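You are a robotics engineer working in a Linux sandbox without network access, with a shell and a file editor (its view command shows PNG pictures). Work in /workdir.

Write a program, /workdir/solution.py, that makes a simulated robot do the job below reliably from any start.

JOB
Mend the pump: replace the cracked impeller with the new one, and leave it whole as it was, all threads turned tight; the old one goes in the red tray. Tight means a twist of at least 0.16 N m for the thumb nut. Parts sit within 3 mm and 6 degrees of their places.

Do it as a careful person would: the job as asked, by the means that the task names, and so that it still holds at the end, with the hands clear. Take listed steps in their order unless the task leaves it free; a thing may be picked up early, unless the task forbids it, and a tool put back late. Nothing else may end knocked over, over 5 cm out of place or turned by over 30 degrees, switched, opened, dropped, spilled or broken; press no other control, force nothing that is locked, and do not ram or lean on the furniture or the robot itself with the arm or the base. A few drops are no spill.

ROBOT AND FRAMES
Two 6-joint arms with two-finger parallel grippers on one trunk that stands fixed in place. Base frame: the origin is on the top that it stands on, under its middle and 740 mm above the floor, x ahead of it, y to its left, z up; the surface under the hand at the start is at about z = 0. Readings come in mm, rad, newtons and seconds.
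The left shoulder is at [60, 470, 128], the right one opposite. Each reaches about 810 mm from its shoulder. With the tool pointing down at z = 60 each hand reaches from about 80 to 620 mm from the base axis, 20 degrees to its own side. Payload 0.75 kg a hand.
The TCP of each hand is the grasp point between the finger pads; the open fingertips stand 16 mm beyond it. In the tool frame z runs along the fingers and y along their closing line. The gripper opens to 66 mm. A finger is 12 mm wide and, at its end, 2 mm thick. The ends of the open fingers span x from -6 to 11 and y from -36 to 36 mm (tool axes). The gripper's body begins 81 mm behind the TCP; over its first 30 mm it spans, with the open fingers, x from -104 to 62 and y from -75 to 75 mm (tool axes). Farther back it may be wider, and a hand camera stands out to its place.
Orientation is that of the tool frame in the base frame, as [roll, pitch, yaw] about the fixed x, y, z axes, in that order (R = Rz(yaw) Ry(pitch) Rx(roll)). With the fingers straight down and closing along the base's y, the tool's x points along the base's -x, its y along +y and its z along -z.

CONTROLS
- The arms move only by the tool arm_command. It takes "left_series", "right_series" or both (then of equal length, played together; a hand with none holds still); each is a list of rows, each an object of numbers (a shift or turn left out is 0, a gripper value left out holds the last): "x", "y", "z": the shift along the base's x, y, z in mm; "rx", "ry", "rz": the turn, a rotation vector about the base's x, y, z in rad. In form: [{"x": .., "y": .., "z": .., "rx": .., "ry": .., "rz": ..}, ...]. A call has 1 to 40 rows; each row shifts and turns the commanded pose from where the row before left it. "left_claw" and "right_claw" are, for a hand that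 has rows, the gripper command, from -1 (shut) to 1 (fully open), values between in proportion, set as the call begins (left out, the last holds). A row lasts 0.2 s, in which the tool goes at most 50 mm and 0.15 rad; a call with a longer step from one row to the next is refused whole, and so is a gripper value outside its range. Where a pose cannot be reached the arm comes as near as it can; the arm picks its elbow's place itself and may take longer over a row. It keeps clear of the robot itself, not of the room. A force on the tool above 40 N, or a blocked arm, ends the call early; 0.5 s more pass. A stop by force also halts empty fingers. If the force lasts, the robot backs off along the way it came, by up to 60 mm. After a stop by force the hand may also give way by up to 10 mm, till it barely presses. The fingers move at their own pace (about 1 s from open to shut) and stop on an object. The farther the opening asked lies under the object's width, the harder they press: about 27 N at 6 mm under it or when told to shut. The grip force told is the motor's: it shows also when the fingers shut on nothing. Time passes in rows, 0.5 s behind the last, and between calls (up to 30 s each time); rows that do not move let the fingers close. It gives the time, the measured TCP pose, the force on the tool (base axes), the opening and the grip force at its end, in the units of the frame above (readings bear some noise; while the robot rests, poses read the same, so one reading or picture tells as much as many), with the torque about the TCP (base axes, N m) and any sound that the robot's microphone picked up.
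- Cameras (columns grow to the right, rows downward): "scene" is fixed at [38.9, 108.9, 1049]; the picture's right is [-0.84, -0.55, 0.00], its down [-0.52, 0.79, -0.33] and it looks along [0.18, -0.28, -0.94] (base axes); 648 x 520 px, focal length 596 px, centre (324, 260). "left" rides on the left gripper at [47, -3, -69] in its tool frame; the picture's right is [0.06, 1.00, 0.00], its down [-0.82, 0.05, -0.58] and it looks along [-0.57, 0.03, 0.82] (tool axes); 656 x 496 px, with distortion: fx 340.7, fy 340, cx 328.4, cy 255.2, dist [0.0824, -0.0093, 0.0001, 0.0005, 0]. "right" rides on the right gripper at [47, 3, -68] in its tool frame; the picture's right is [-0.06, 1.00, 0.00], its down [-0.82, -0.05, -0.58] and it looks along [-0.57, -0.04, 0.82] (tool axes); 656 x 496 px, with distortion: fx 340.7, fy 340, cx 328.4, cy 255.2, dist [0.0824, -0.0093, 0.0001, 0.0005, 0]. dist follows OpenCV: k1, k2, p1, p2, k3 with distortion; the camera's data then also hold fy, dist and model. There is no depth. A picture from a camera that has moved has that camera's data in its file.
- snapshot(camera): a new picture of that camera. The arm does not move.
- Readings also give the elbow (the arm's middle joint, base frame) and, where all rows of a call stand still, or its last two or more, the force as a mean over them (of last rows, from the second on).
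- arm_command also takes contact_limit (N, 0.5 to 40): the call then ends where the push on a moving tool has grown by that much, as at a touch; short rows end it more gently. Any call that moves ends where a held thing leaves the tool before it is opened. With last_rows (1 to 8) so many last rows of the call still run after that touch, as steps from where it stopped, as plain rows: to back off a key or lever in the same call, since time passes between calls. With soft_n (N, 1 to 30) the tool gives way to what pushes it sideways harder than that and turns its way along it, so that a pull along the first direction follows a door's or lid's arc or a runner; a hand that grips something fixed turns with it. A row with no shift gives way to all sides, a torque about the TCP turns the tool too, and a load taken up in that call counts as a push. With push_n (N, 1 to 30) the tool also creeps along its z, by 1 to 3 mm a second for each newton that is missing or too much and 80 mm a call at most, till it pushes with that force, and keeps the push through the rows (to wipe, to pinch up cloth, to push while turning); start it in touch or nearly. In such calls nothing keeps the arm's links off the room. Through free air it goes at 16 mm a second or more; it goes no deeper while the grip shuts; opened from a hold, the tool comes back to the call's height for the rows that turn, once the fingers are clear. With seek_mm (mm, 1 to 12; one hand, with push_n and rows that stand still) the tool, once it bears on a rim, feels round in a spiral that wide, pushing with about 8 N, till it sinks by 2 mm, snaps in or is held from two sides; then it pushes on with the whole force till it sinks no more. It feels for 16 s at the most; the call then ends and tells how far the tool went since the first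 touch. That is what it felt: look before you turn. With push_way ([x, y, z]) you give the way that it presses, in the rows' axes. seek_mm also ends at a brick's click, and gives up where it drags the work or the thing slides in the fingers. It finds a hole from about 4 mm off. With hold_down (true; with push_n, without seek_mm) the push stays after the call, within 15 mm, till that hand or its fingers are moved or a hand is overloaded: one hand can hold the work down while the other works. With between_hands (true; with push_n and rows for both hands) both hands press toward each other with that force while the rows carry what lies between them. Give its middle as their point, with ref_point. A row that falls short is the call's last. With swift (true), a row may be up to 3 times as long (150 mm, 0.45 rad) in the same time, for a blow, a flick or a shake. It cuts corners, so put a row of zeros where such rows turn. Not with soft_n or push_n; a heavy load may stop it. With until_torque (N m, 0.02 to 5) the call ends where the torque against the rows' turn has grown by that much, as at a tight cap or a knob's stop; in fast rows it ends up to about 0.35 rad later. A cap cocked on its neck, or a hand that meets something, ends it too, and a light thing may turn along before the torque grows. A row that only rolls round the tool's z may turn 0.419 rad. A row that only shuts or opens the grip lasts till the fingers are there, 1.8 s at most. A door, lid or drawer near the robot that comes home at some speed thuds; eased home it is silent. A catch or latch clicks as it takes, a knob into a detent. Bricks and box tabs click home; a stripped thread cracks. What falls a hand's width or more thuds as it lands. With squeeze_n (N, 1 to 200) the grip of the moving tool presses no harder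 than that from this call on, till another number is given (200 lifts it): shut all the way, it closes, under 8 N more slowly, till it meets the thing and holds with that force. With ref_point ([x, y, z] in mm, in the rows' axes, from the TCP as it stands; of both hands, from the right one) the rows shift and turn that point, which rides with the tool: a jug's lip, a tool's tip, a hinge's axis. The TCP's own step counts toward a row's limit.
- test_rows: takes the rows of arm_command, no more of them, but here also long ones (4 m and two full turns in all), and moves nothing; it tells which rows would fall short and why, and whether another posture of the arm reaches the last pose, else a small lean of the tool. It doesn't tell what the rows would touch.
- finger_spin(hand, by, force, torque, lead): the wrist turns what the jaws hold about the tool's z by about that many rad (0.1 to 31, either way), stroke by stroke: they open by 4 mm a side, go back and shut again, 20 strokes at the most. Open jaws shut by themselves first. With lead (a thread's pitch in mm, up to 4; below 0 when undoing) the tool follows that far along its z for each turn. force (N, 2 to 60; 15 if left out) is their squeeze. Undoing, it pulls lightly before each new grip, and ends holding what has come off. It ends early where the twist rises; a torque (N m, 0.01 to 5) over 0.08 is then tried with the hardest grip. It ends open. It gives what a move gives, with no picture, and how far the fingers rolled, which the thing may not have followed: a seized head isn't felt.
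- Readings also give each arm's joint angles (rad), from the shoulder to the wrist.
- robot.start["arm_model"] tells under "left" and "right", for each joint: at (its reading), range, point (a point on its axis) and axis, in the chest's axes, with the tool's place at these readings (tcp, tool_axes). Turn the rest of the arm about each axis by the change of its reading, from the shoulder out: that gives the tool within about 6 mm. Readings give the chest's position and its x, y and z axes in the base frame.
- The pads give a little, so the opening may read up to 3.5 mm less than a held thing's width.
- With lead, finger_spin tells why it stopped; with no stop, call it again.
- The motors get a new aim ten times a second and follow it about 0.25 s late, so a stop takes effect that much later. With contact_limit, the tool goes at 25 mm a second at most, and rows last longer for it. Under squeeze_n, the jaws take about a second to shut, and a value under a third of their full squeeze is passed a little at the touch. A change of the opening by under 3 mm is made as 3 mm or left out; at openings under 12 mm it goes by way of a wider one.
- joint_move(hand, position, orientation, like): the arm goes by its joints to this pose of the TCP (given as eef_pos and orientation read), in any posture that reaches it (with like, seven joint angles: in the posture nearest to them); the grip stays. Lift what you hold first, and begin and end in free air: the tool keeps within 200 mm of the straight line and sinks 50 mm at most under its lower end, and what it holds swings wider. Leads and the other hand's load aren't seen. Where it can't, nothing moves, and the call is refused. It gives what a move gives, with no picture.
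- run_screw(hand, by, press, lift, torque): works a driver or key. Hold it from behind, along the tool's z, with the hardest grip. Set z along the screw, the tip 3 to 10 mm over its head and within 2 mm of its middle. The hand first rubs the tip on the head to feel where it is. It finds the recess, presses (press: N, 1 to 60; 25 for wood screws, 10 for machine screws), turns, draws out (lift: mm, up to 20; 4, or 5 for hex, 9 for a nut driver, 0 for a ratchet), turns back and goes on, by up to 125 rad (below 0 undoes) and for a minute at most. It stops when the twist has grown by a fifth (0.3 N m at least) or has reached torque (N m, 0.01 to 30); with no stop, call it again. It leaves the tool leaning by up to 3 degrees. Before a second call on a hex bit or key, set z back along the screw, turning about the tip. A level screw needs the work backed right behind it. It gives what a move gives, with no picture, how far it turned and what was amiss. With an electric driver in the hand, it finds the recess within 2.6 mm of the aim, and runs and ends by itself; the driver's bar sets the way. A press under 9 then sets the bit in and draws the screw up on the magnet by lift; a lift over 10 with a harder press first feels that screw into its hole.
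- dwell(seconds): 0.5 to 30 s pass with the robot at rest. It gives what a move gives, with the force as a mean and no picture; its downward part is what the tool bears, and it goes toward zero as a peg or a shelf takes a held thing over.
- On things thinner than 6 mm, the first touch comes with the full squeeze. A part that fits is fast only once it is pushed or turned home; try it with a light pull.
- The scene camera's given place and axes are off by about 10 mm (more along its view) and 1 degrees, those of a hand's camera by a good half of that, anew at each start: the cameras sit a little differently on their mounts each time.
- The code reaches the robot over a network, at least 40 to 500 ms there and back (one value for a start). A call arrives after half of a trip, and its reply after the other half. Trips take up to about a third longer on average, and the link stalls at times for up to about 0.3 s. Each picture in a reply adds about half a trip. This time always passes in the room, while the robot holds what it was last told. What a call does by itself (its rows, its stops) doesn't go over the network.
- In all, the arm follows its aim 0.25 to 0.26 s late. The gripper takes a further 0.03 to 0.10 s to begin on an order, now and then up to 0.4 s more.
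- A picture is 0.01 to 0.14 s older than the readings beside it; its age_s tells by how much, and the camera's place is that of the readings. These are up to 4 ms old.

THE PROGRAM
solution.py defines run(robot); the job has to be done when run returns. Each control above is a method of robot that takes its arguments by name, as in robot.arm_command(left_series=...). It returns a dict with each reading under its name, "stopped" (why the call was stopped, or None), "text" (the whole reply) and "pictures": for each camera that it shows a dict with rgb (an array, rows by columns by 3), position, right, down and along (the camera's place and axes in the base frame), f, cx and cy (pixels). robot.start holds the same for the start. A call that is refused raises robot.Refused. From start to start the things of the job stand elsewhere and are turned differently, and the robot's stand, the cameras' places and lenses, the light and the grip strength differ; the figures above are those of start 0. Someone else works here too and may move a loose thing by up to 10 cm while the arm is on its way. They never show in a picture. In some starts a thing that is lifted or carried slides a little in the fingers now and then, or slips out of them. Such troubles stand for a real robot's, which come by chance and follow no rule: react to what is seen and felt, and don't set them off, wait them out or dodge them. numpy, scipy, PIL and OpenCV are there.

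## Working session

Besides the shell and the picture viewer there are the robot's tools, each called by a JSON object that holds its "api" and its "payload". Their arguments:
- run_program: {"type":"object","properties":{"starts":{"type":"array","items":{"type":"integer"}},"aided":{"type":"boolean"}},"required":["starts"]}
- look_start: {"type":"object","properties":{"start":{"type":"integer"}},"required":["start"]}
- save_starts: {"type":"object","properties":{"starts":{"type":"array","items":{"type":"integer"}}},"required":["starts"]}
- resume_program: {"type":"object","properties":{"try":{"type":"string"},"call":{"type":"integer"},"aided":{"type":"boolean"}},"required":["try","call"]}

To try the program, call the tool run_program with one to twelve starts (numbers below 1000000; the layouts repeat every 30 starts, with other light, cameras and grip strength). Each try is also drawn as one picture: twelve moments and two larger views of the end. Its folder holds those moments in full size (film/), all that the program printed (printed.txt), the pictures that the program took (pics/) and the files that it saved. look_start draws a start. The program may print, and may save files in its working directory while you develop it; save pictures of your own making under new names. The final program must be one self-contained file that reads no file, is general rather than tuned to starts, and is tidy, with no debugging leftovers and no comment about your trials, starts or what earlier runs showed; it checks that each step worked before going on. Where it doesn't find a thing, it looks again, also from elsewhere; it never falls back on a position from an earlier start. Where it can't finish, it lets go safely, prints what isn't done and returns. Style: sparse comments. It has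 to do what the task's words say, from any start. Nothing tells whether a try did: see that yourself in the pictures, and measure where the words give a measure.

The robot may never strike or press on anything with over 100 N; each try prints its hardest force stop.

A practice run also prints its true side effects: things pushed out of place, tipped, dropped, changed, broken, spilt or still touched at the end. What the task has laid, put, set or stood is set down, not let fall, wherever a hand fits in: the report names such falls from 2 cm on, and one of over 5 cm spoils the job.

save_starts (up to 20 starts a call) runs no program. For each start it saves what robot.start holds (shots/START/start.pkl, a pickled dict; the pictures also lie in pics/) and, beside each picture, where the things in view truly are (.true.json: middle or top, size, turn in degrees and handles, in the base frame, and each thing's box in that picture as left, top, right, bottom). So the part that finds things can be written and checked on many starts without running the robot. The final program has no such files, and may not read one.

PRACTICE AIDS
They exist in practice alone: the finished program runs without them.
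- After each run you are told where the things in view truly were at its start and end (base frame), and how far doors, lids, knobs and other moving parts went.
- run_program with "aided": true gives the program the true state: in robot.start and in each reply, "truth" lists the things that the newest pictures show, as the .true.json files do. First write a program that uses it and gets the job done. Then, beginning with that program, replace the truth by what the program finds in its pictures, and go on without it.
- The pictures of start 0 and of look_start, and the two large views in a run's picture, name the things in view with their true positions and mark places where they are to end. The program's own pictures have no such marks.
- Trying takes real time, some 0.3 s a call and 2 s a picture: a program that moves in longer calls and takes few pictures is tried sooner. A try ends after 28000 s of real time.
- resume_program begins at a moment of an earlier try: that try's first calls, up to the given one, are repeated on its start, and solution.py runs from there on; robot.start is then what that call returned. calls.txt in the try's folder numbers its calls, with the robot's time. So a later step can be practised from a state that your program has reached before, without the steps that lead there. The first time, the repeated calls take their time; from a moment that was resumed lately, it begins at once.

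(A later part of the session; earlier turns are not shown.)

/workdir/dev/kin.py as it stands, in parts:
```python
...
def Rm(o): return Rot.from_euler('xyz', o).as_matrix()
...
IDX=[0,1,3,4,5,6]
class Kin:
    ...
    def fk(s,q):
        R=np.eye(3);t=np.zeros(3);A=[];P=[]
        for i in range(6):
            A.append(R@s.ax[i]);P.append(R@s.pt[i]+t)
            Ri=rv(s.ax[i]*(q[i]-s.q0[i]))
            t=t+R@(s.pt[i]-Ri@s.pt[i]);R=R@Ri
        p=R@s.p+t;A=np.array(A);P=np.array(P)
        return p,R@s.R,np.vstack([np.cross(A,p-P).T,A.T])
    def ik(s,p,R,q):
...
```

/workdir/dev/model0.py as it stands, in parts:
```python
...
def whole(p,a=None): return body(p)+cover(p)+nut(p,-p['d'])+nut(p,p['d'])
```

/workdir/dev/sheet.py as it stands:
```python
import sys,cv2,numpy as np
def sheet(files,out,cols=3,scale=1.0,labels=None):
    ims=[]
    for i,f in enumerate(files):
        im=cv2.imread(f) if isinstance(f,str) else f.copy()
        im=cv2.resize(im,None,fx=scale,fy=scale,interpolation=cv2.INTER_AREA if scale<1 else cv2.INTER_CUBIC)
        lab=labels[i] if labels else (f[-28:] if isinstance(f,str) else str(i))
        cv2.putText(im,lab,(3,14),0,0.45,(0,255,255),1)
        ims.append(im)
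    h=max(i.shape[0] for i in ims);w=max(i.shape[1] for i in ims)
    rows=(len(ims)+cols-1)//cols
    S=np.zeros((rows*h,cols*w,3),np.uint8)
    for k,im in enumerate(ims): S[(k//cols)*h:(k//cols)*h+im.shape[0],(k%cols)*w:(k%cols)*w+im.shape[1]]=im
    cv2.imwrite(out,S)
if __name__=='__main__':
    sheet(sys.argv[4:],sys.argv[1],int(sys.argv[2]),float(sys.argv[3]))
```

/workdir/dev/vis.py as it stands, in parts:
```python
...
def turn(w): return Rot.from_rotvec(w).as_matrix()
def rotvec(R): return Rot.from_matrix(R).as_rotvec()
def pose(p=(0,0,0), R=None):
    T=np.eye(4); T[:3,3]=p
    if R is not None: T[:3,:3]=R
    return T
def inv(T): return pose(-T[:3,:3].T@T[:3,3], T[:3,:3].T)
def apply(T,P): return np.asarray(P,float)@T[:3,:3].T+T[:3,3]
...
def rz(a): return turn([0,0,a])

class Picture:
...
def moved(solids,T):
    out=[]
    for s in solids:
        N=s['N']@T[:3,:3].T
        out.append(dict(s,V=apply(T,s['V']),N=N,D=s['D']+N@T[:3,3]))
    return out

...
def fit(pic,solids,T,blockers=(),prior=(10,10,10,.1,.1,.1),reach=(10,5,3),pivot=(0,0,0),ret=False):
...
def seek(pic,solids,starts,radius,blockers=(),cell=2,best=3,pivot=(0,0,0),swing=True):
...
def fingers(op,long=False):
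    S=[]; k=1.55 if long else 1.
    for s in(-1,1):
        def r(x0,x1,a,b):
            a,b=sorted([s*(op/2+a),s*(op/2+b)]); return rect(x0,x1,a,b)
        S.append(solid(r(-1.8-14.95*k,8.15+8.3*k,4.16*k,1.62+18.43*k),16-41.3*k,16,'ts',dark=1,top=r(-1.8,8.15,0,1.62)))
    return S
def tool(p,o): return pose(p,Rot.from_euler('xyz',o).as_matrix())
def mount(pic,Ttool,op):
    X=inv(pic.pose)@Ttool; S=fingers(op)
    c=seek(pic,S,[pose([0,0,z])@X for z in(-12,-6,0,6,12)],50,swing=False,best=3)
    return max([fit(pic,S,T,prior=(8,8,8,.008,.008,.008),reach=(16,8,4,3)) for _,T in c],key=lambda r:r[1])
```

{"api": "run_program", "payload": {"starts": [3,19], "aided": true}}

```text
start 3: the program ran to its end; ended at 134 s after 115 calls; force stops 0; side effects: none; picture: runs/006_start3/film.png
truly, at the start (base frame, mm): drain pump middle [207.0, 58.0, 49.0], turned -49.0 degrees; new impeller middle [206.0, 281.0, 20.0], turned -162.0 degrees; pump cover middle [203.0, 55.0, 100.0], turned -49.0 degrees; shaft cap middle [203.0, 55.0, 96.0], turned -49.0 degrees; thumb nut middle [169.0, 94.0, 93.0], turned -49.0 degrees; thumb nut middle [237.0, 15.0, 93.0], turned -49.0 degrees; red tray top [169.0, -221.0, 4.0], turned -51.0 degrees; pump leaflet middle [555.0, -123.0, 133.0], turned -89.0 degrees; small red t-shirt middle [396.0, 254.0, 11.0], its own corners (two of the hem, then the upper outer ends) [[505.0, 281.0, 12.0], [505.0, 207.0, 8.0], [426.0, 188.0, 9.0], [424.0, 319.0, 11.0]], the middle of its top edge [508.0, 259.0, 8.0], 27% lying open; spares tray middle [206.0, 281.0, 7.0], turned -72.0 degrees; red tray middle [169.0, -221.0, 7.0], turned -51.0 degrees
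truly, at the end (base frame, mm): drain pump middle [207.0, 58.0, 49.0], turned -49.0 degrees; new impeller middle [206.0, 281.0, 20.0], turned -162.0 degrees; pump cover middle [203.0, 55.0, 100.0], turned -49.0 degrees; shaft cap middle [203.0, 55.0, 96.0], turned -49.0 degrees; thumb nut middle [169.0, 94.0, 93.0], turned -49.0 degrees; thumb nut middle [237.0, 15.0, 93.0], turned -49.0 degrees; red tray top [169.0, -221.0, 4.0], turned -51.0 degrees; spares tray middle [206.0, 281.0, 7.0], turned -72.0 degrees; red tray middle [169.0, -221.0, 7.0], turned -51.0 degrees; small red t-shirt middle [396.0, 254.0, 11.0], its own corners (two of the hem, then the upper outer ends) [[505.0, 281.0, 12.0], [505.0, 207.0, 8.0], [426.0, 188.0, 9.0], [424.0, 319.0, 11.0]], the middle of its top edge [508.0, 259.0, 8.0], 27% lying open; pump leaflet middle [555.0, -123.0, 133.0], turned -89.0 degrees
every row is in reach
time_s: 107.2
left_eef_pos: [203.3, 56.8, 169.3]
left_orientation: [-3.138, -0.021, 1.902]
left_wrist_force: [-0.9, 3.4, -2.1]
left_torque: [-0.09, 0.0, 0.02]
left_opening: 66.1
left_grasp_force: 0.1
left_joint angles: [1.236, 0.29, 0.0, 1.379, 0.003, 1.494, -0.003]
left_elbow: [107.1, 335.1, 398.0]
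right_eef_pos: [249.5, -350.5, 236.0]
right_orientation: [3.131, 0.002, -3.138]
right_wrist_force: [-0.2, 0.7, 1.0]
right_torque: [-0.03, 0.0, -0.05]
right_opening: 66.1
right_grasp_force: 0.1
right_joint angles: [0.555, -0.45, 0.0, 1.983, 0.009, 1.604, 0.552]
right_elbow: [-5.1, -511.0, 423.9]
chest position: [0.1, 0.0, 127.8]
chest axes: [[1.0, 0.0, 0.0], [0.0, 1.0, 0.0], [0.0, 0.0, 1.0]]

start 19: the program ran to its end; ended at 104 s after 115 calls; force stops 0; side effects: none; picture: runs/006_start19/film.png
truly, at the start (base frame, mm): drain pump middle [178.0, 49.0, 49.0], turned -118.0 degrees; new impeller middle [260.0, 273.0, 20.0], turned -180.0 degrees; pump cover middle [174.0, 51.0, 100.0], turned -118.0 degrees; shaft cap middle [174.0, 51.0, 96.0], turned -118.0 degrees; thumb nut middle [199.0, 97.0, 93.0], turned -118.0 degrees; thumb nut middle [149.0, 5.0, 93.0], turned -118.0 degrees; red tray top [252.0, -230.0, 4.0], turned -67.0 degrees; red tray middle [252.0, -230.0, 7.0], turned -67.0 degrees; small red t-shirt middle [446.0, 204.0, 11.0], its own corners (two of the hem, then the upper outer ends) [[555.0, 231.0, 12.0], [555.0, 157.0, 8.0], [476.0, 138.0, 9.0], [474.0, 269.0, 11.0]], the middle of its top edge [558.0, 209.0, 8.0], 27% lying open; pump leaflet middle [599.0, -164.0, 133.0], turned -90.0 degrees; spares tray middle [260.0, 273.0, 7.0], turned -90.0 degrees
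truly, at the end (base frame, mm): drain pump middle [178.0, 49.0, 49.0], turned -118.0 degrees; new impeller middle [235.0, 290.0, 20.0], turned 179.0 degrees; pump cover middle [174.0, 51.0, 100.0], turned -118.0 degrees; shaft cap middle [174.0, 51.0, 96.0], turned -118.0 degrees; thumb nut middle [199.0, 97.0, 93.0], turned -118.0 degrees; thumb nut middle [149.0, 5.0, 93.0], turned -118.0 degrees; red tray top [252.0, -230.0, 4.0], turned -67.0 degrees; spares tray middle [260.0, 273.0, 7.0], turned -90.0 degrees; red tray middle [252.0, -230.0, 7.0], turned -67.0 degrees; small red t-shirt middle [446.0, 204.0, 11.0], its own corners (two of the hem, then the upper outer ends) [[555.0, 231.0, 12.0], [555.0, 157.0, 8.0], [476.0, 138.0, 9.0], [474.0, 269.0, 11.0]], the middle of its top edge [558.0, 209.0, 8.0], 27% lying open; pump leaflet middle [599.0, -164.0, 133.0], turned -90.0 degrees
every row is in reach
time_s: 82.4
left_eef_pos: [174.1, 52.7, 173.2]
left_orientation: [-3.136, -0.017, 1.838]
left_wrist_force: [-0.5, 3.5, -1.5]
left_torque: [-0.08, -0.02, -0.01]
left_opening: 66.0
left_grasp_force: 0.1
left_joint angles: [1.302, 0.271, 0.0, 1.395, 0.005, 1.496, -0.003]
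left_elbow: [97.1, 337.1, 401.0]
right_eef_pos: [249.2, -350.0, 235.0]
right_orientation: [3.136, -0.002, 3.138]
right_wrist_force: [0.0, 0.2, -0.8]
right_torque: [0.0, 0.02, 0.0]
right_opening: 66.0
right_grasp_force: 0.1
right_joint angles: [0.56, -0.447, 0.0, 1.983, 0.005, 1.604, 0.564]
right_elbow: [-4.0, -510.1, 424.1]
chest position: [-0.1, -0.1, 128.2]
chest axes: [[1.0, 0.0, 0.0], [0.0, 1.0, 0.0], [0.0, 0.0, 1.0]]
```

```bash
cd /workdir; cat > dev/an8.py <<'E'
import sys;sys.path.insert(0,'dev')
from kin import *
import pickle
np.set_printoptions(precision=2,suppress=True,linewidth=200)
for s in (3,19):
    S=pickle.load(open(f'shots/{s}/start.pkl','rb'));L=pickle.load(open(f'runs/006_start{s}/log.pkl','rb'))
    K=Kin(S,'left');A=[];B=[]
    G=[e for e in L if e[0]!='snap' and e[1]=='left']
    for i,e in enumerate(G):
        r=e[3];q=np.array(r['left_joint angles'])[IDX]
        q,_=K.ik(np.array(r['left_eef_pos']),Rm(r['left_orientation']),q)
        p,R,J=K.fk(q)
        tau=J.T@np.r_[np.array(r['left_wrist_force'])/1000,r['left_torque']]
        A.append(q-e[2]);B.append(tau)
        if i<3 or i>68: print(i,np.degrees(q-e[2]),tau)
    A=np.array(A);B=np.array(B)
    for j in range(6):
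        sl=slice(3+11*j,14+11*j)
        print('joint',j,'cmd',np.degrees([e[2][j]-G[2][2][j] for e in G[sl]]),'\n        lag',np.degrees(A[sl,j]),'\n        tau',B[sl,j])
        c=np.polyfit(A[:,j],B[:,j],1); print('        K',c,np.std(B[:,j]-np.polyval(c,A[:,j])))
E
python3 dev/an8.py
```

```text
0 [-0.56 -0.24 -0.16  0.73  0.69 -0.06] [-0.38  0.3   1.34 -0.21  0.87 -0.  ]
1 [-0.52 -0.17 -0.82  0.78  1.17 -0.39] [-0.18 -0.61 -0.68 -0.1  -0.14 -0.02]
2 [-0.51 -0.18 -0.52  0.78  0.99 -0.38] [ 0.1  -0.99 -0.92  0.05 -0.11  0.02]
69 [-0.51  0.49 -1.2   0.71  2.43  0.02] [-0.08  0.47  1.4  -0.02  0.77  0.07]
70 [-0.53  0.7  -0.99  1.11  1.53 -1.17] [ 0.06 -0.03 -0.38 -0.03 -0.25 -0.03]
71 [-0.25  0.64  0.12  0.13  0.07 -0.65] [-0.35 -0.13 -0.15 -0.16 -0.06  0.02]
72 [ 0.15  0.59  0.27 -0.56  0.23 -0.16] [ 0.29  0.25  0.25  0.11  0.06 -0.02]
73 [-0.35  0.53  0.28  0.73  0.16  0.17] [-0.08  0.34  0.31  0.01 -0.03  0.01]
74 [-0.21  0.71  1.02  0.2  -0.52 -0.26] [-0.14  0.69  1.34 -0.02  0.61  0.02]
75 [-0.25  0.78  1.14  0.2  -0.43 -0.29] [ 0.34  0.42  1.06  0.14  0.55 -0.  ]
76 [-0.2   0.54 -0.46  0.21  0.44 -0.14] [-0.33 -0.33 -0.39 -0.12 -0.07  0.03]
77 [ 0.51  1.63 -0.38 -0.02 -0.16  0.54] [ 0.21 -0.18 -1.19  0.16 -0.75 -0.02]
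78 [ 0.11 -0.09 -0.44 -0.04  0.59  0.27] [ 0.05 -0.26 -0.33 -0.04  0.08 -0.04]
79 [ 0.11 -0.14 -0.31 -0.02  0.47 -0.3 ] [-0.1  -0.17 -0.43 -0.13 -0.04 -0.05]
80 [ 0.04  1.48  0.91 -0.02 -0.21  0.35] [-0.06  0.28  0.48 -0.   -0.04  0.02]
joint 0 cmd [ 0.84  0.94  1.04  1.14  1.24 -0.84 -0.94 -1.04 -1.14 -1.24  0.  ] 
        lag [-0.38 -0.44 -0.49 -0.43 -0.46 -0.29 -0.31 -0.34 -0.4  -0.28 -0.55] 
        tau [-0.35 -0.11  0.03 -0.22 -0.4   0.03  0.6   0.1   0.08 -0.06  0.28]
        K [11.08  0.04] 0.22489224840377753
joint 1 cmd [ 1.68  1.78  1.88  1.98  2.08 -1.68 -1.78 -1.88 -1.98 -2.08  0.  ] 
        lag [-1.02 -0.84 -0.59 -0.58 -0.69  1.5   1.6   1.65  1.69  1.41 -0.7 ] 
        tau [-0.64 -0.6   0.39 -0.02 -0.43  0.08  0.65  0.11  1.11  0.22  0.01]
        K [15.19 -0.04] 0.34930029615121105
joint 2 cmd [ 1.68  1.78  1.88  1.98  2.08 -1.68 -1.78 -1.88 -1.98 -2.08  0.  ] 
        lag [-0.3  -0.26 -0.28 -0.4  -0.47  0.65  0.47  0.28  0.29  0.28 -0.74] 
        tau [-0.33 -0.24 -0.36 -0.3  -0.58  1.21  1.44  1.19  1.25  1.33 -0.74]
        K [50.3   0.12] 0.5397462398606112
joint 3 cmd [ 2.1  2.2  2.3  2.4  2.5 -2.1 -2.2 -2.3 -2.4 -2.5  0. ] 
        lag [0.52 0.48 0.38 0.28 0.81 1.2  1.13 1.23 1.1  1.2  0.38] 
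        tau [-0.03  0.13 -0.2  -0.03 -0.17 -0.09 -0.05  0.01  0.03 -0.02  0.11]
        K [-1.31  0.  ] 0.10368585534389954
joint 4 cmd [ 1.4  1.5  1.6  1.7  1.8 -1.4 -1.5 -1.6 -1.7 -1.8  0. ] 
        lag [ 0.01  0.15  0.1  -0.03 -0.11  0.97  1.09  0.75  0.86  0.95 -0.11] 
        tau [ 0.03 -0.09 -0.13 -0.17 -0.19  0.4   0.49  0.14  0.14 -0.1  -0.16]
        K [7.18 0.02] 0.33461336446423195
joint 5 cmd [ 1.05  1.15  1.25  1.35  1.45 -1.05 -1.15 -1.25 -1.35 -1.45  0.  ] 
        lag [-0.96 -0.94 -0.96 -0.59 -0.66 -0.33 -0.23 -0.14 -0.32 -0.22 -0.74] 
        tau [-0.01  0.01 -0.01 -0.02 -0.04  0.02  0.02  0.01  0.03 -0.01  0.02]
        K [0.46 0.  ] 0.020448609678684927
0 [-0.47 -0.55  0.59  0.73  0.36  0.38] [0.17 0.18 0.98 0.05 0.75 0.  ]
1 [-0.4  -0.61 -0.36  0.72  0.68  0.02] [-0.17 -0.51 -0.44 -0.08 -0.01  0.04]
2 [-0.42 -0.54 -0.13  0.78  0.39 -0.01] [-0.22 -0.31 -0.39 -0.13 -0.07  0.  ]
69 [-0.26  0.46 -1.    0.77  2.14  0.21] [0.05 0.01 0.19 0.09 0.2  0.06]
70 [-0.32  0.39 -0.64  1.11  1.17 -0.97] [ 0.29 -0.57 -0.85  0.14 -0.29 -0.02]
71 [-0.06  0.4   0.52  0.13 -0.09 -0.39] [ 0.1  -0.   -1.    0.08 -0.68  0.01]
72 [ 0.26  0.35  0.66 -0.54 -0.19 -0.15] [-0.28  0.26  0.28 -0.08 -0.   -0.01]
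73 [-0.18  0.39  0.62  0.79  0.03  0.11] [ 0.08  0.51  0.7   0.05  0.23 -0.02]
74 [-0.22  0.47  0.62  0.32 -0.12 -0.15] [-0.18  0.41  1.16 -0.09  0.61 -0.01]
75 [-0.18  0.73  0.63  0.2  -0.16 -0.09] [-0.23 -0.12  0.71 -0.09  0.59 -0.01]
76 [-0.2   0.41 -0.3   0.21  0.4  -0.13] [-0.03 -0.48 -0.17  0.01  0.2  -0.03]
77 [ 0.61  1.53 -0.   -0.09 -0.32  0.29] [ 0.08 -0.08 -1.12  0.05 -0.77  0.  ]
78 [ 0.38 -0.17 -0.14 -0.1   0.31  0.27] [ 0.12 -0.33 -0.46  0.1  -0.04  0.02]
79 [ 0.26 -0.03 -0.11 -0.18  0.15  0.05] [-0.17 -0.21 -0.22 -0.13  0.05 -0.03]
80 [ 0.09  1.43  0.94 -0.09 -0.36  0.17] [ 0.21  0.47  0.35  0.15 -0.15 -0.01]
joint 0 cmd [ 0.84  0.94  1.04  1.14  1.24 -0.84 -0.94 -1.04 -1.14 -1.24  0.  ] 
        lag [-0.5  -0.37 -0.32 -0.38 -0.36 -0.11 -0.07 -0.08 -0.02 -0.16 -0.69] 
        tau [ 0.22 -0.14 -0.14 -0.45 -0.23 -0.08  0.35  0.09 -0.59  0.34 -0.25]
        K [ 4.71 -0.01] 0.2287062479882999
joint 1 cmd [ 1.68  1.78  1.88  1.98  2.08 -1.68 -1.78 -1.88 -1.98 -2.08  0.  ] 
        lag [-1.06 -0.97 -1.06 -0.88 -0.89  1.46  1.41  1.39  1.34  1.45 -0.6 ] 
        tau [-0.6  -0.54 -0.23 -0.29 -0.5   0.15  0.49  0.52  0.82  0.38 -0.13]
        K [15.9  -0.04] 0.31180322339043887
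joint 2 cmd [ 1.68  1.78  1.88  1.98  2.08 -1.68 -1.78 -1.88 -1.98 -2.08  0.  ] 
        lag [0.2  0.18 0.47 0.42 0.28 1.19 0.69 0.7  0.76 0.59 0.01] 
        tau [-0.89 -0.53 -0.52 -0.69 -0.06  1.23  1.16  1.06  1.06  1.01 -0.31]
        K [45.47 -0.31] 0.4856290968403619
joint 3 cmd [ 2.1  2.2  2.3  2.4  2.5 -2.1 -2.2 -2.3 -2.4 -2.5  0. ] 
        lag [0.58 0.48 0.5  0.4  0.7  1.32 1.3  1.   1.1  1.2  0.67] 
        tau [ 0.1  -0.06  0.07 -0.21 -0.1   0.08  0.03  0.07  0.01  0.05 -0.04]
        K [ 1.57 -0.03] 0.10796081832061964
joint 4 cmd [ 1.4  1.5  1.6  1.7  1.8 -1.4 -1.5 -1.6 -1.7 -1.8  0. ] 
        lag [-0.06 -0.18 -0.3  -0.15 -0.27  0.46  0.42  0.53  0.34  0.43 -0.39] 
        tau [-0.03 -0.2  -0.   -0.   -0.37  0.17  0.49  0.82  0.22  0.11 -0.04]
        K [11.94 -0.01] 0.30550217547594766
joint 5 cmd [ 1.05  1.15  1.25  1.35  1.45 -1.05 -1.15 -1.25 -1.35 -1.45  0.  ] 
        lag [-0.64 -0.74 -0.84 -0.83 -0.76 -0.18 -0.08 -0.27 -0.18 -0.07 -0.72] 
        tau [-0.05 -0.03 -0.03 -0.02  0.    0.02  0.02  0.02  0.03  0.03 -0.02]
        K [1.34 0.01] 0.021625397092926366
```

```bash
cd /workdir; cat > dev/an9.py <<'E'
import sys;sys.path.insert(0,'dev')
from model0 import *
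from kin import Kin,IDX
from sheet import sheet
import pickle,time
np.set_printoptions(precision=2,suppress=True,linewidth=190)
p=pickle.load(open('dev/par.pkl','rb')); S=whole(p)
for s,Tp in((3,pose([203,55,0],rz(np.radians(-49)))),(19,pose([174,51,0],rz(np.radians(-118))))):
    L=[e for e in pickle.load(open(f'runs/006_start{s}/log.pkl','rb')) if e[0]=='snap']
    K=Kin(pickle.load(open(f'shots/{s}/start.pkl','rb')),'left')
    tl=lambda e:tool(e[3]['left_eef_pos'],e[3]['left_orientation'])
    X,sc,_=mount(Picture(L[3][2]),tl(L[3]),66); B=moved(fingers(66,True),X); print(sc)
    X0=inv(Picture(L[3][2]).pose)@tl(L[3]); q0=None
    for i,e in enumerate(L[:22]):
        pic=Picture(e[2]); Tt=pic.pose@X0; T=X@inv(Tt)@Tp
        c=seek(pic,S,[pose([0,0,z],rz(a))@T for z in(-8,0,8) for a in(-.05,0,.05)],70,B,best=3)
        T,sc,o=max([fit(pic,S,T1,B,reach=(12,8,5,3,3),pivot=(0,0,80)) for _,T1 in c],key=lambda r:r[1])
        q=np.array(e[3]['left_joint angles'])[IDX]
        q1,_=K.ik(Tt[:3,3],Tt[:3,:3],q); W=Tp@inv(T)@X
        q2,r=K.ik(W[:3,3],W[:3,:3],q)
        if q0 is None:q0=q1
        print(i,round(sc,2),W[:3,3]-Tt[:3,3],np.degrees(rotvec(W[:3,:3]@Tt[:3,:3].T)),'dq',np.degrees(q2-q1),'q',np.degrees(q1-q0).round(1))
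    if s==19: sheet([Picture(e[2]).rgb[:,:,::-1] for e in L[22:]],'dev/a.png',3,.8)
E
python3 dev/an9.py
```

```text
1.0
0 0.87 [ 2.61  7.21 -0.76] [1.38 2.09 2.78] dq [-1.35  0.2  -0.1   1.52  1.88  1.35] q [0. 0. 0. 0. 0. 0.]
1 0.89 [ 2.58  7.14 -0.84] [1.37 2.07 2.77] dq [-1.33  0.2  -0.08  1.51  1.84  1.35] q [-0. -0.  0. -0. -0. -0.]
2 0.89 [ 2.58  7.19 -0.73] [1.37 2.1  2.78] dq [-1.35  0.19 -0.09  1.53  1.86  1.35] q [-0.   0.   0.1  0.  -0.  -0. ]
3 0.89 [ 2.47  7.05 -0.64] [1.38 2.06 2.79] dq [-1.31  0.21 -0.13  1.49  1.89  1.39] q [-0.   0.   0.2  0.  -0.1 -0. ]
4 0.9 [ 2.98  7.21 -0.63] [1.49 2.13 2.83] dq [-1.4   0.26 -0.2   1.56  2.01  1.34] q [ 1.3  0.1  0.5 -0.1 -0.5  0.1]
5 0.89 [ 2.37  7.09 -0.64] [1.33 2.13 2.79] dq [-1.34  0.21 -0.13  1.54  1.89  1.36] q [-1.   0.1  0.5  0.1 -0.5 -0. ]
6 0.88 [ 2.81  7.31 -0.63] [1.43 2.04 2.83] dq [-1.36  0.22 -0.12  1.49  1.91  1.34] q [ 0.1  1.5  0.6 -0.1 -0.7  0. ]
7 0.89 [ 2.48  7.09 -1.06] [1.39 2.11 2.75] dq [-1.33  0.22 -0.08  1.52  1.84  1.34] q [ 0.1 -0.5  0.6  0.  -0.6  0. ]
8 0.89 [ 2.56  7.26 -0.6 ] [1.47 2.2  2.78] dq [-1.42  0.27 -0.19  1.62  2.02  1.24] q [ 0.  -0.4  2.3  0.1 -0.6  0. ]
9 0.88 [ 2.62  7.19 -1.06] [1.33 2.15 2.78] dq [-1.34  0.18 -0.05  1.55  1.82  1.39] q [ 0.1 -0.1 -1.2 -0.1 -0.5  0. ]
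10 0.91 [ 2.82  7.02 -0.68] [1.48 2.23 2.75] dq [-1.41  0.26 -0.15  1.61  1.96  1.34] q [ 0.1 -0.1  0.5  2.6 -0.6 -0.1]
11 0.9 [ 2.61  7.25 -0.95] [1.29 2.1  2.86] dq [-1.37  0.21 -0.11  1.57  1.85  1.33] q [ 0.1 -0.   0.6 -2.1 -0.6 -0.2]
12 0.9 [ 2.72  7.14 -0.48] [1.49 2.11 2.77] dq [-1.38  0.3  -0.25  1.53  2.05  1.3 ] q [ 0.1  0.   0.7 -0.1  0.7 -0.2]
13 0.89 [ 2.68  7.18 -1.16] [1.35 2.15 2.81] dq [-1.36  0.21 -0.06  1.55  1.82  1.35] q [ 0.1  0.1  0.6 -0.1 -1.9 -0.2]
14 0.88 [ 2.62  7.24 -0.7 ] [1.37 2.08 2.79] dq [-1.35  0.18 -0.07  1.52  1.86  1.34] q [ 0.1  0.1  0.6 -0.  -0.5  1.2]
15 0.89 [ 2.6   7.11 -0.66] [1.4  2.08 2.79] dq [-1.34  0.22 -0.14  1.51  1.91  1.36] q [ 0.1  0.1  0.6 -0.  -0.5 -1.3]
16 0.8 [ 3.32  5.83 -0.49] [1.73 1.52 2.71] dq [-1.1   0.61 -0.73  0.92  2.23  1.59] q [ -0.    0.7  -0.6   0.    1.5 -85.7]
17 0.85 [ 3.14  6.76 -0.26] [1.69 1.83 2.81] dq [-1.25  0.45 -0.54  1.2   2.26  1.51] q [ -0.    0.8  -0.1   0.3   0.4 -43.4]
18 0.9 [ 2.03  7.16 -0.87] [1.12 2.05 2.74] dq [-1.3   0.01  0.2   1.59  1.52  1.28] q [ 0.2  0.9  0.7 -0.7 -0.9 42.8]
19 0.87 [ 1.56  6.39 -0.65] [1.12 1.81 2.84] dq [-1.11  0.08  0.04  1.39  1.54  1.57] q [ 0.6  0.8  0.8 -1.5 -0.8 86.4]
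20 0.88 [ 2.54  7.32 -0.66] [1.41 2.1  2.83] dq [-1.35  0.19 -0.09  1.54  1.9   1.35] q [ 0.2  0.7  0.9 -0.1 -0.8  0.2]
21 0.86 [ 2.7   7.21 -1.07] [1.37 2.03 2.84] dq [-1.33  0.2  -0.04  1.48  1.79  1.39] q [ 0.3  0.7  0.2 -0.6 -0.6  0.2]
1.0
0 0.87 [-3.   -5.59  1.55] [-1.09 -0.13  0.24] dq [ 0.51  0.13 -0.47  0.15 -0.76  0.72] q [0. 0. 0. 0. 0. 0.]
1 0.87 [-3.01 -5.62  1.41] [-1.1  -0.13  0.26] dq [ 0.51  0.13 -0.45  0.15 -0.79  0.74] q [ 0.  0.  0. -0. -0. -0.]
2 0.86 [-3.02 -5.61  1.41] [-1.11 -0.14  0.23] dq [ 0.51  0.12 -0.44  0.15 -0.8   0.72] q [ 0.  0.  0. -0. -0. -0.]
3 0.87 [-3.03 -5.67  1.38] [-1.12 -0.13  0.2 ] dq [ 0.51  0.13 -0.44  0.17 -0.81  0.68] q [-0.   0.   0.1  0.  -0.   0. ]
4 0.89 [-3.02 -5.85  1.38] [-1.17 -0.12  0.17] dq [ 0.5   0.15 -0.47  0.16 -0.85  0.64] q [ 1.3  0.   0.5 -0.  -0.4 -0.3]
5 0.86 [-2.98 -5.54  1.54] [-1.07 -0.15  0.22] dq [ 0.51  0.11 -0.45  0.15 -0.75  0.71] q [-1.   0.2  0.5  0.2 -0.4 -0.5]
6 0.87 [-2.94 -5.81  1.43] [-1.11 -0.07  0.24] dq [ 0.47  0.16 -0.52  0.24 -0.74  0.66] q [ 0.   1.7  0.8  0.1 -0.5 -0.4]
7 0.88 [-2.82 -5.62  1.36] [-1.15 -0.2   0.22] dq [ 0.51  0.09 -0.39  0.11 -0.88  0.7 ] q [ 0.1 -0.1  0.6  0.1 -0.2 -0.3]
8 0.86 [-3.07 -5.6   1.45] [-1.14 -0.12  0.2 ] dq [ 0.5   0.08 -0.41  0.2  -0.81  0.67] q [ 0.1 -0.   2.6 -0.1 -0.5 -0.3]
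9 0.9 [-2.77 -5.53  1.51] [-1.08 -0.12  0.24] dq [ 0.47  0.15 -0.48  0.14 -0.76  0.69] q [ 0.2  0.1 -1.3 -0.  -0.3 -0.4]
10 0.87 [-2.94 -5.62  1.5 ] [-1.12 -0.13  0.23] dq [ 0.5   0.11 -0.43  0.16 -0.84  0.66] q [ 0.1  0.1  0.5  2.5 -0.5 -0.3]
11 0.87 [-2.99 -5.82  1.52] [-1.04 -0.11  0.22] dq [ 0.51  0.21 -0.6   0.17 -0.63  0.73] q [ 0.1  0.1  0.6 -2.1 -0.3 -0.4]
12 0.87 [-2.98 -5.72  1.31] [-1.14 -0.13  0.24] dq [ 0.5   0.13 -0.45  0.19 -0.82  0.71] q [ 0.1  0.2  0.7  0.   1.1 -0.3]
13 0.88 [-2.77 -5.65  1.66] [-1.1  -0.13  0.23] dq [ 0.48  0.15 -0.51  0.14 -0.74  0.69] q [ 0.2  0.3  0.6 -0.1 -1.9 -0.3]
14 0.88 [-3.03 -5.5   1.75] [-1.11 -0.15  0.23] dq [ 0.51  0.09 -0.45  0.15 -0.76  0.71] q [ 0.1  0.3  0.7  0.1 -0.6  0.8]
15 0.86 [-2.94 -5.74  1.48] [-1.1  -0.13  0.21] dq [ 0.5   0.16 -0.51  0.16 -0.75  0.68] q [ 0.1  0.3  0.7  0.2 -0.4 -1.5]
16 0.81 [-2.15 -5.49  1.18] [-1.05 -0.13  0.22] dq [ 0.39  0.19 -0.53  0.16 -0.72  0.58] q [  0.2   1.2  -1.    0.    1.9 -85.9]
17 0.9 [-2.52 -5.45  1.5 ] [-1.05 -0.13  0.22] dq [ 0.44  0.16 -0.52  0.16 -0.69  0.62] q [  0.1   1.1  -0.6   0.4   0.8 -43.7]
18 0.8 [-2.85 -6.01  1.3 ] [-1.15 -0.02  0.41] dq [ 0.44  0.2  -0.54  0.29 -0.78  0.81] q [ 0.4  0.9  0.9 -0.6 -0.8 42.8]
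19 0.85 [-2.58 -6.21  1.16] [-1.34  0.18  0.25] dq [ 0.3   0.17 -0.47  0.52 -0.94  0.5 ] q [ 0.8  0.8  1.  -1.5 -0.7 86.1]
20 0.87 [-2.87 -5.5   1.22] [-1.12 -0.16  0.25] dq [ 0.49  0.1  -0.38  0.14 -0.85  0.71] q [ 0.2  0.9  0.9  0.  -0.5  0.1]
21 0.87 [-2.92 -5.7   1.41] [-1.11 -0.09  0.22] dq [ 0.47  0.15 -0.49  0.21 -0.76  0.66] q [ 0.2  1.  -0.  -0.6 -0.1 -0.1]
```

View /workdir/dev/a.png

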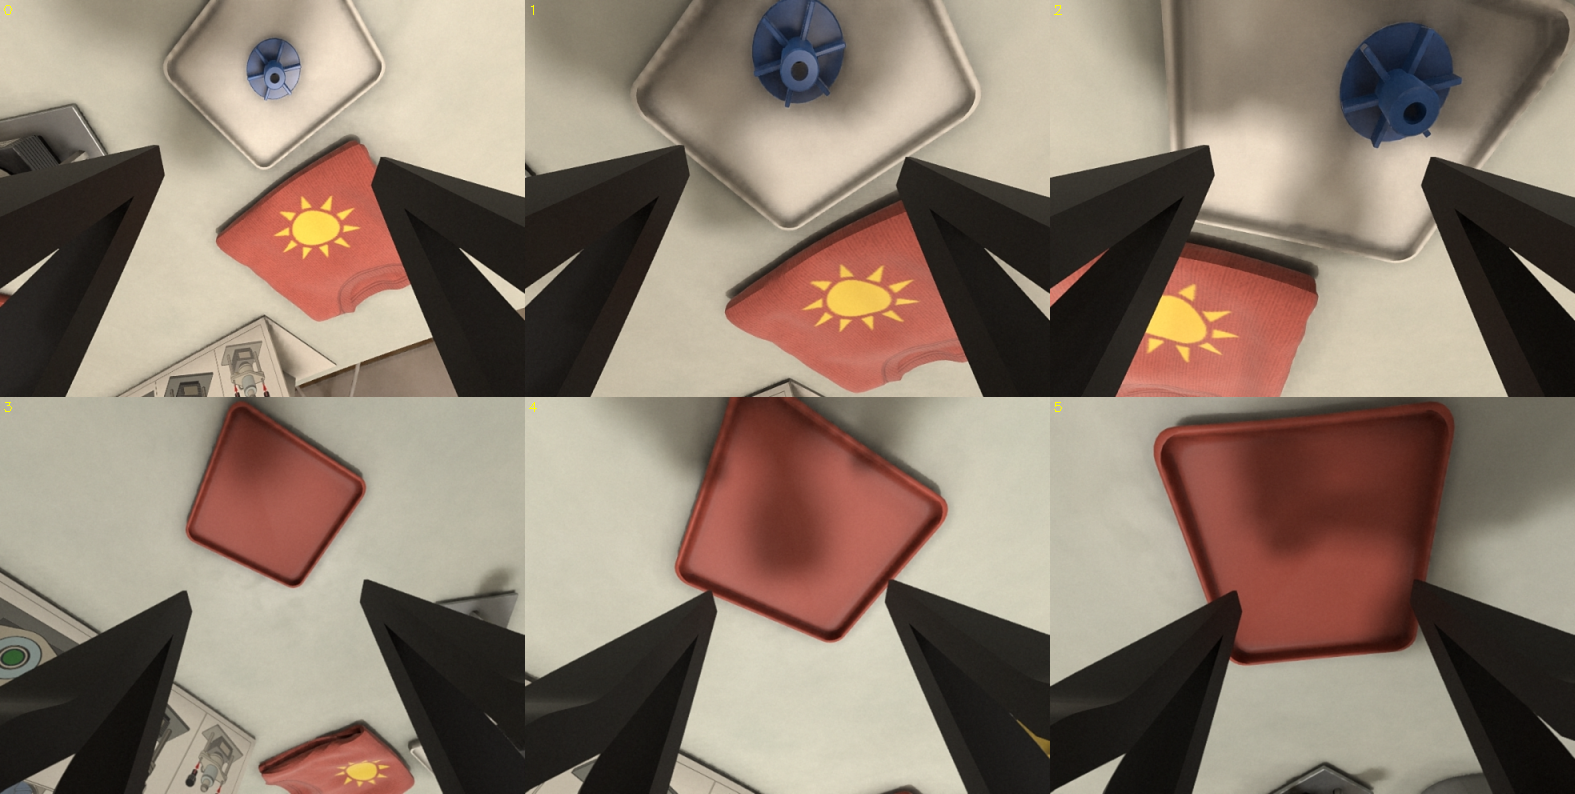

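```bash
cd /workdir; cat > dev/arm.py <<'E'
from vis import *
import itertools
DOWN=np.diag([-1.,1,-1])
JOINTS=[0,1,3,4,5,6]
DEAD=np.radians([.17,1.1,.55,.38,.38,.28])
LAND=np.radians([.07,.15,.17,.2,.13,.15])

def gap(A,B):
    return np.r_[A[:3,3]-B[:3,3],rotvec(A[:3,:3]@B[:3,:3].T)]
def level(T):
    z=T[:3,2]; w=np.cross(z,[0,0,1.]); s=np.linalg.norm(w)
    return pose(T[:3,3],turn(w/max(s,1e-9)*np.arctan2(s,z[2]))@T[:3,:3])
def yaw_of(T): 
    R=level(T); return np.arctan2(R[1,0],R[0,0])
def wrap(a): return (a+np.pi)%(2*np.pi)-np.pi
def raised(T,dz): return pose([0,0,dz])@T

class Arm:
    def __init__(s,robot,side):
        s.robot,s.side=robot,side; st=robot.start; m=st['arm_model'][side]
        C=pose(st['chest position'],np.array(st['chest axes']).T)
        s.q0=np.array(m['at'])[JOINTS]; s.limits=np.array(m['range'])[JOINTS]
        s.points=apply(C,np.array(m['point'])[JOINTS]); ax=np.array(m['axis'])[JOINTS]@C[:3,:3].T
        s.axes=ax/np.linalg.norm(ax,axis=1)[:,None]
        s.home=C@pose(m['tcp'],Rot.from_matrix(np.array(m['tool_axes']).T).as_matrix())
        s.shoulder=s.points[1]; s.offset=np.zeros(6); s.sights=[]
        s.read(st); s.aim=s.q.copy(); s.slack=np.zeros(6); s.claw=1.
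        s.told=s.eye=inv(Picture(st['pictures'][side]).pose)@tool(st[side+'_eef_pos'],st[side+'_orientation'])
    def fk(s,q):
        R=turn(s.axes*(q-s.q0)[:,None]); T=np.eye(4); A=np.zeros((6,3)); P=np.zeros((6,3))
        for i in range(6):
            A[i]=T[:3,:3]@s.axes[i]; P[i]=apply(T,s.points[i]); T=T@pose(s.points[i]-R[i]@s.points[i],R[i])
        T=T@s.home
        return T,np.r_[np.cross(A,T[:3,3]-P).T,A.T]
    def ik(s,T,q):
        q=q.copy(); w=np.array([1,1,1,200,200,200.])
        for _ in range(40):
            F,J=s.fk(q); e=gap(T,F)*w; J=J*w[:,None]
            d=np.linalg.solve(J.T@J+4*np.eye(6),J.T@e); big=abs(d).max()
            q+=d*min(1,.3/max(big,1e-9))
            if big<1e-5: break
        return q,np.linalg.norm(e)
    def read(s,r):
        h=s.side; s.reply=r; q=np.array(r[h+'_joint angles'])[JOINTS]
        F,J=s.fk(q); w=np.array([1,1,1,300,300,300.]); J=J*w[:,None]
        s.q=q+np.linalg.solve(J.T@J+1e4*np.eye(6),J.T@(gap(tool(r[h+'_eef_pos'],r[h+'_orientation']),F)*w))
        s.opening=r[h+'_opening']; s.grip=r[h+'_grasp_force']; s.force=np.array(r[h+'_wrist_force'])
    def at(s,q=None): return s.fk((s.q if q is None else q)+s.offset)[0]
    def facing(s,p,roll=0.,lean=0.):
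        a=np.arctan2(p[1]-s.shoulder[1],p[0]-s.shoulder[0])
        return pose(p,rz(a)@turn([0,-lean,0])@rz(roll)@DOWN)
    def send(s,aims,free=True,**kw):
        rows=[]; A=s.fk(s.aim)[0]; q,aim=s.q,s.aim
        for a in aims:
            B=s.fk(a)[0]; d=gap(B,A); A=B
            n=int(max(np.linalg.norm(d[:3])/49,np.linalg.norm(d[3:])/.147))+1
            rows+=[dict(zip(('x','y','z','rx','ry','rz'),map(float,d/n)))]*n
        for i in range(0,len(rows),40):
            r=s.robot.arm_command(**{s.side+'_series':rows[i:i+40]},**kw)
            if r['stopped']: break
        s.read(r); s.aim=np.array(aims[-1])
        went=s.q-q; s.slack+=s.aim-aim-went
        if free:
            ran=(abs(went)>np.radians(.12))
            last=np.sign(s.heading) if hasattr(s,'heading') else np.sign(went)
            s.slack=np.where(ran,(s.slack+last*DEAD)/2,s.slack).clip(-DEAD,DEAD)
        return r
    def follow(s,path,rest=0,**kw):
        path=np.r_[[s.q],path]; way=np.zeros((len(path)-1,6))
        for j in range(6):
            d=np.diff(path[:,j]); cur=s.slack[j]/DEAD[j]; k=0
            while k<len(d):
                e=k
                while e<len(d) and d[e]*d[k]>=0: e+=1
                run=d[k:e].sum()
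                if abs(run)>1e-6: cur=np.clip(cur+run/(.25*DEAD[j]),-1,1) if abs(run)<LAND[j]*.4 else np.sign(run)
                way[k:e,j]=cur; k=e
        s.heading=way[-1]
        aims=path[1:]+(s.aim-s.q-s.slack)+way*DEAD
        return s.send(list(aims)+[aims[-1]]*rest,**kw)
    def line(s,T,speed=140.,start=None,q=None):
        q=(s.q if q is None else q)+s.offset; A=s.fk(q)[0]; d=gap(T,A)
        n=int(max(np.linalg.norm(d[:3])/(speed*.2),np.linalg.norm(d[3:])/.11)*1.25)+2
        t=np.arange(1,n+1)/n; t=t-.6*np.sin(2*np.pi*t)/(2*np.pi); path=[]
        for k in t:
            q,miss=s.ik(pose(A[:3,3]+k*d[:3],turn(k*d[3:])@A[:3,:3]),q)
            if miss>1: raise RuntimeError(f'{s.side} cannot reach {T[:3,3]}')
            path.append(q-s.offset)
        return path
    def move(s,*goals,speed=140.,**kw):
        path=[]
        for T in goals: path+=s.line(T,speed,q=path[-1] if path else None)
        return s.follow(np.array(path),**kw)
    def error(s,T,point):
        P=pose(point); return gap(T@P,s.at()@P)
    def nudge(s,T,point,tol,**kw):
        F,J=s.fk(s.q+s.offset); J[:3]+=np.cross(J[3:].T,F[:3,:3]@point).T
        A=J/tol[:,None]; e=s.error(T,point)/tol; best=None
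        for use in itertools.product((False,True),repeat=6):
            use=np.array(use); d=np.zeros(6)
            if use.any(): d[use]=np.linalg.lstsq(A[:,use],e,rcond=None)[0]
            cost=((e-A@d)**2).sum()+((A[:,use]*LAND[use])**2).sum()*.6
            if use.any() and (best is None or cost<best[0]): best=cost,d
        n=int(max(abs(best[1]).max()/np.radians(.8),1))+1
        return s.follow(s.q+best[1]*np.arange(1,n+1)[:,None]/n,**kw)
    def settle(s,T,point=(0,0,10),side=.7,height=1.,tilt=1.,spin=2.,tries=8):
        tol=np.r_[side,side,height,np.radians([tilt,tilt,spin])]; point=np.array(point,float)
        for k in range(tries+1):
            e=s.error(T,point)
            if np.hypot(*e[:2])<side and (abs(e)<tol)[2:].all(): return True
            if k<tries: s.nudge(T,point,tol)
        return False
    def sync(s,T):
        q,miss=s.ik(T,s.q+s.offset); q-=s.offset; F=s.fk(q)[0]; before=s.q
        r=s.robot.joint_move(hand=s.side,position=F[:3,3].tolist(),orientation=Rot.from_matrix(F[:3,:3]).as_euler('xyz').tolist(),like=np.insert(q,2,0).tolist())
        s.read(r); s.aim=q; s.slack=(q-s.q+np.radians([0,.55,.3,0,.1,0])).clip(-DEAD,DEAD)
    def hand(s,width,rows=4,**kw):
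        s.claw=float(np.clip(width/33-1,-1,1)); s.heading=s.slack
        return s.send([s.aim]*rows,**{s.side+'_claw':s.claw},**kw)
    def snap(s):
        pic=Picture(s.robot.snapshot(camera=s.side)['pictures'][s.side]); pic.q=s.q.copy(); pic.opening=s.opening
        return pic
    def blockers(s): return moved(fingers(s.opening,True),s.eye)
    def learn(s,key,q,T,floor=0.):
        s.sights=s.sights[-24:]+[(key,q,T,floor)]
        for _ in range(3):
            H=np.eye(6)/np.radians(2.5)**2; g=-H@s.offset; prev=None
            for key,q,T,floor in s.sights:
                F,J=s.fk(q+s.offset); W=F@T; J[:3]+=np.cross(J[3:].T,W[:3,3]-F[:3,3]).T
                e=np.r_[W[:3,3]-[0,0,floor],-W[1,2],W[0,2],yaw_of(W)]
                terms=[(J[2:5],e[2:5],[1.2,.006,.006])]
                if prev and prev[0]==key:
                    d=e-prev[2]; d[5]=wrap(d[5]); i=[0,1,5]; terms.append(((J-prev[1])[i],d[i],[1.,1.,.006]))
                prev=key,J,e
                for A,r,sig in terms:
                    A,r=A/np.array(sig)[:,None],r/sig; w=1/(1+(r@r)/30)
                    H+=w*A.T@A; g-=w*A.T@r
            s.offset=s.offset+np.linalg.solve(H,g)
E
cat > dev/rec.py <<'E'
import pickle,numpy as np
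class Rec:
    def __init__(s,robot):
        s.r=robot; s.start=robot.start; s.Refused=robot.Refused; s.n=0; s.truth=robot.start.get('truth'); s.t=0
    def __getattr__(s,k):
        f=getattr(s.r,k)
        def g(**kw):
            r=f(**kw); s.n+=1
            s.truth=r.get('truth',s.truth); s.t=r.get('time_s',s.t)
            if r.get('stopped') or 'sound' in r['text']: print('  [%d] %s stopped=%s'%(s.n,k,r.get('stopped')),[l for l in r['text'].split('\n') if 'sound' in l])
            return r
        return g
def extra(r):
    return [l for l in r['text'].split('\n') if not l.startswith(('left_','right_','chest','time_s'))]
E
python3 - <<'E'
import pickle
p=pickle.load(open('/workdir/dev/par.pkl','rb'))
p.update(bx=69.7,by=39.6,bz=6.8,bz0=3,pa=5.236,post=5.1)
pickle.dump(p,open('/workdir/dev/par.pkl','wb'))
E
cat > solution.py <<'E'
import sys,pickle,time;sys.path.insert(0,'/workdir/dev')
from arm import *
from model0 import *
from rec import *
np.set_printoptions(precision=2,suppress=True,linewidth=190)
P=pickle.load(open('/workdir/dev/par.pkl','rb'))
def run(robot):
    robot=Rec(robot); T={t['name']:t for t in robot.start['truth']}
    L,R=Arm(robot,'left'),Arm(robot,'right'); PICS=[]
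    c=np.array(T['pump cover']['centre']);c[2]=0
    pump=pose(c,rz(np.radians(T['pump cover']['yaw'])))
    R.sync(R.facing([230,-300,200])); a=L
    a.sync(a.facing([220,200,200]))
    pic=a.snap(); a.eye,sc,_=mount(pic,tool(a.reply['left_eef_pos'],a.reply['left_orientation']),a.opening); print('mount',sc)
    def look(S,wide=False,tag=''):
        nonlocal pump
        pic=a.snap(); B=a.blockers(); T=a.eye@inv(a.at())@pump
        if wide: c=[x[1] for x in seek(pic,S,[pose([0,0,z],rz(k))@T for z in(-8,0,8) for k in(-.05,0,.05)],70,B,best=3)]
        else: c=[T]+[x[1] for x in seek(pic,S,[T],25,B,best=1)]
        T,sc,o=max([fit(pic,S,T1,B,reach=(12,8,5,3,3),pivot=(0,0,80)) for T1 in c],key=lambda r:r[1])
        old=pump; e=gap(a.at()@inv(a.eye)@T,old)
        a.learn('pump',a.q,inv(a.eye)@T); pump=a.at()@inv(a.eye)@T
        print('look',robot.n,tag,round(sc,2),'jump',e[:3],np.degrees(e[3:]),'pump',pump[:3,3],np.degrees(pump[:2,2]),'off',np.degrees(a.offset))
        PICS.append(dict(pic=pic,T=T,eye=a.eye,op=a.opening,tag=tag)); pickle.dump(PICS,open('pics.pkl','wb'))
    def show(tag,G):
        e=a.error(G,(0,0,10)); print(tag,robot.n,'err',e[:3],np.degrees(e[3:]),'F',a.force,'open',a.opening,a.grip)
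    S=whole(P)
    a.move(a.facing(c+[0,0,190]),rest=1); look(S,True)
    n=apply(pump,[-52,0,111]); G=a.facing(n)
    a.move(raised(G,45),rest=1,left_claw=40/33-1); show('above',raised(G,45)); look(S)
    G=a.facing(apply(pump,[-52,0,111]))
    a.move(raised(G,22),speed=60); show('above',raised(G,22)); a.settle(raised(G,22)); show('settled',raised(G,22)); look(S)
    G=a.facing(apply(pump,[-52,0,111]))
    a.move(G,speed=40); show('down',G); a.settle(G); show('settled',G); look(S)
    G=a.facing(apply(pump,[-52,0,111])); a.settle(G); show('settled',G)
    r=a.hand(0,6); show('shut',G); look(S)
    pickle.dump(dict(L={k:v for k,v in L.__dict__.items() if k!='robot'},R={k:v for k,v in R.__dict__.items() if k!='robot'},pump=pump),open('state.pkl','wb'))
    for k in range(4):
        r=robot.finger_spin(hand='left',by=-12.,force=25.,lead=-1.5); a.read(r); print(r['text']); show('spun',G); look(S,tag='spun')
        print([t for t in robot.truth if 'nut' in t['name'] or 'drain' in t['name']])
        if a.opening<28 and a.grip>3: break
E
```

```text
(no output)
```

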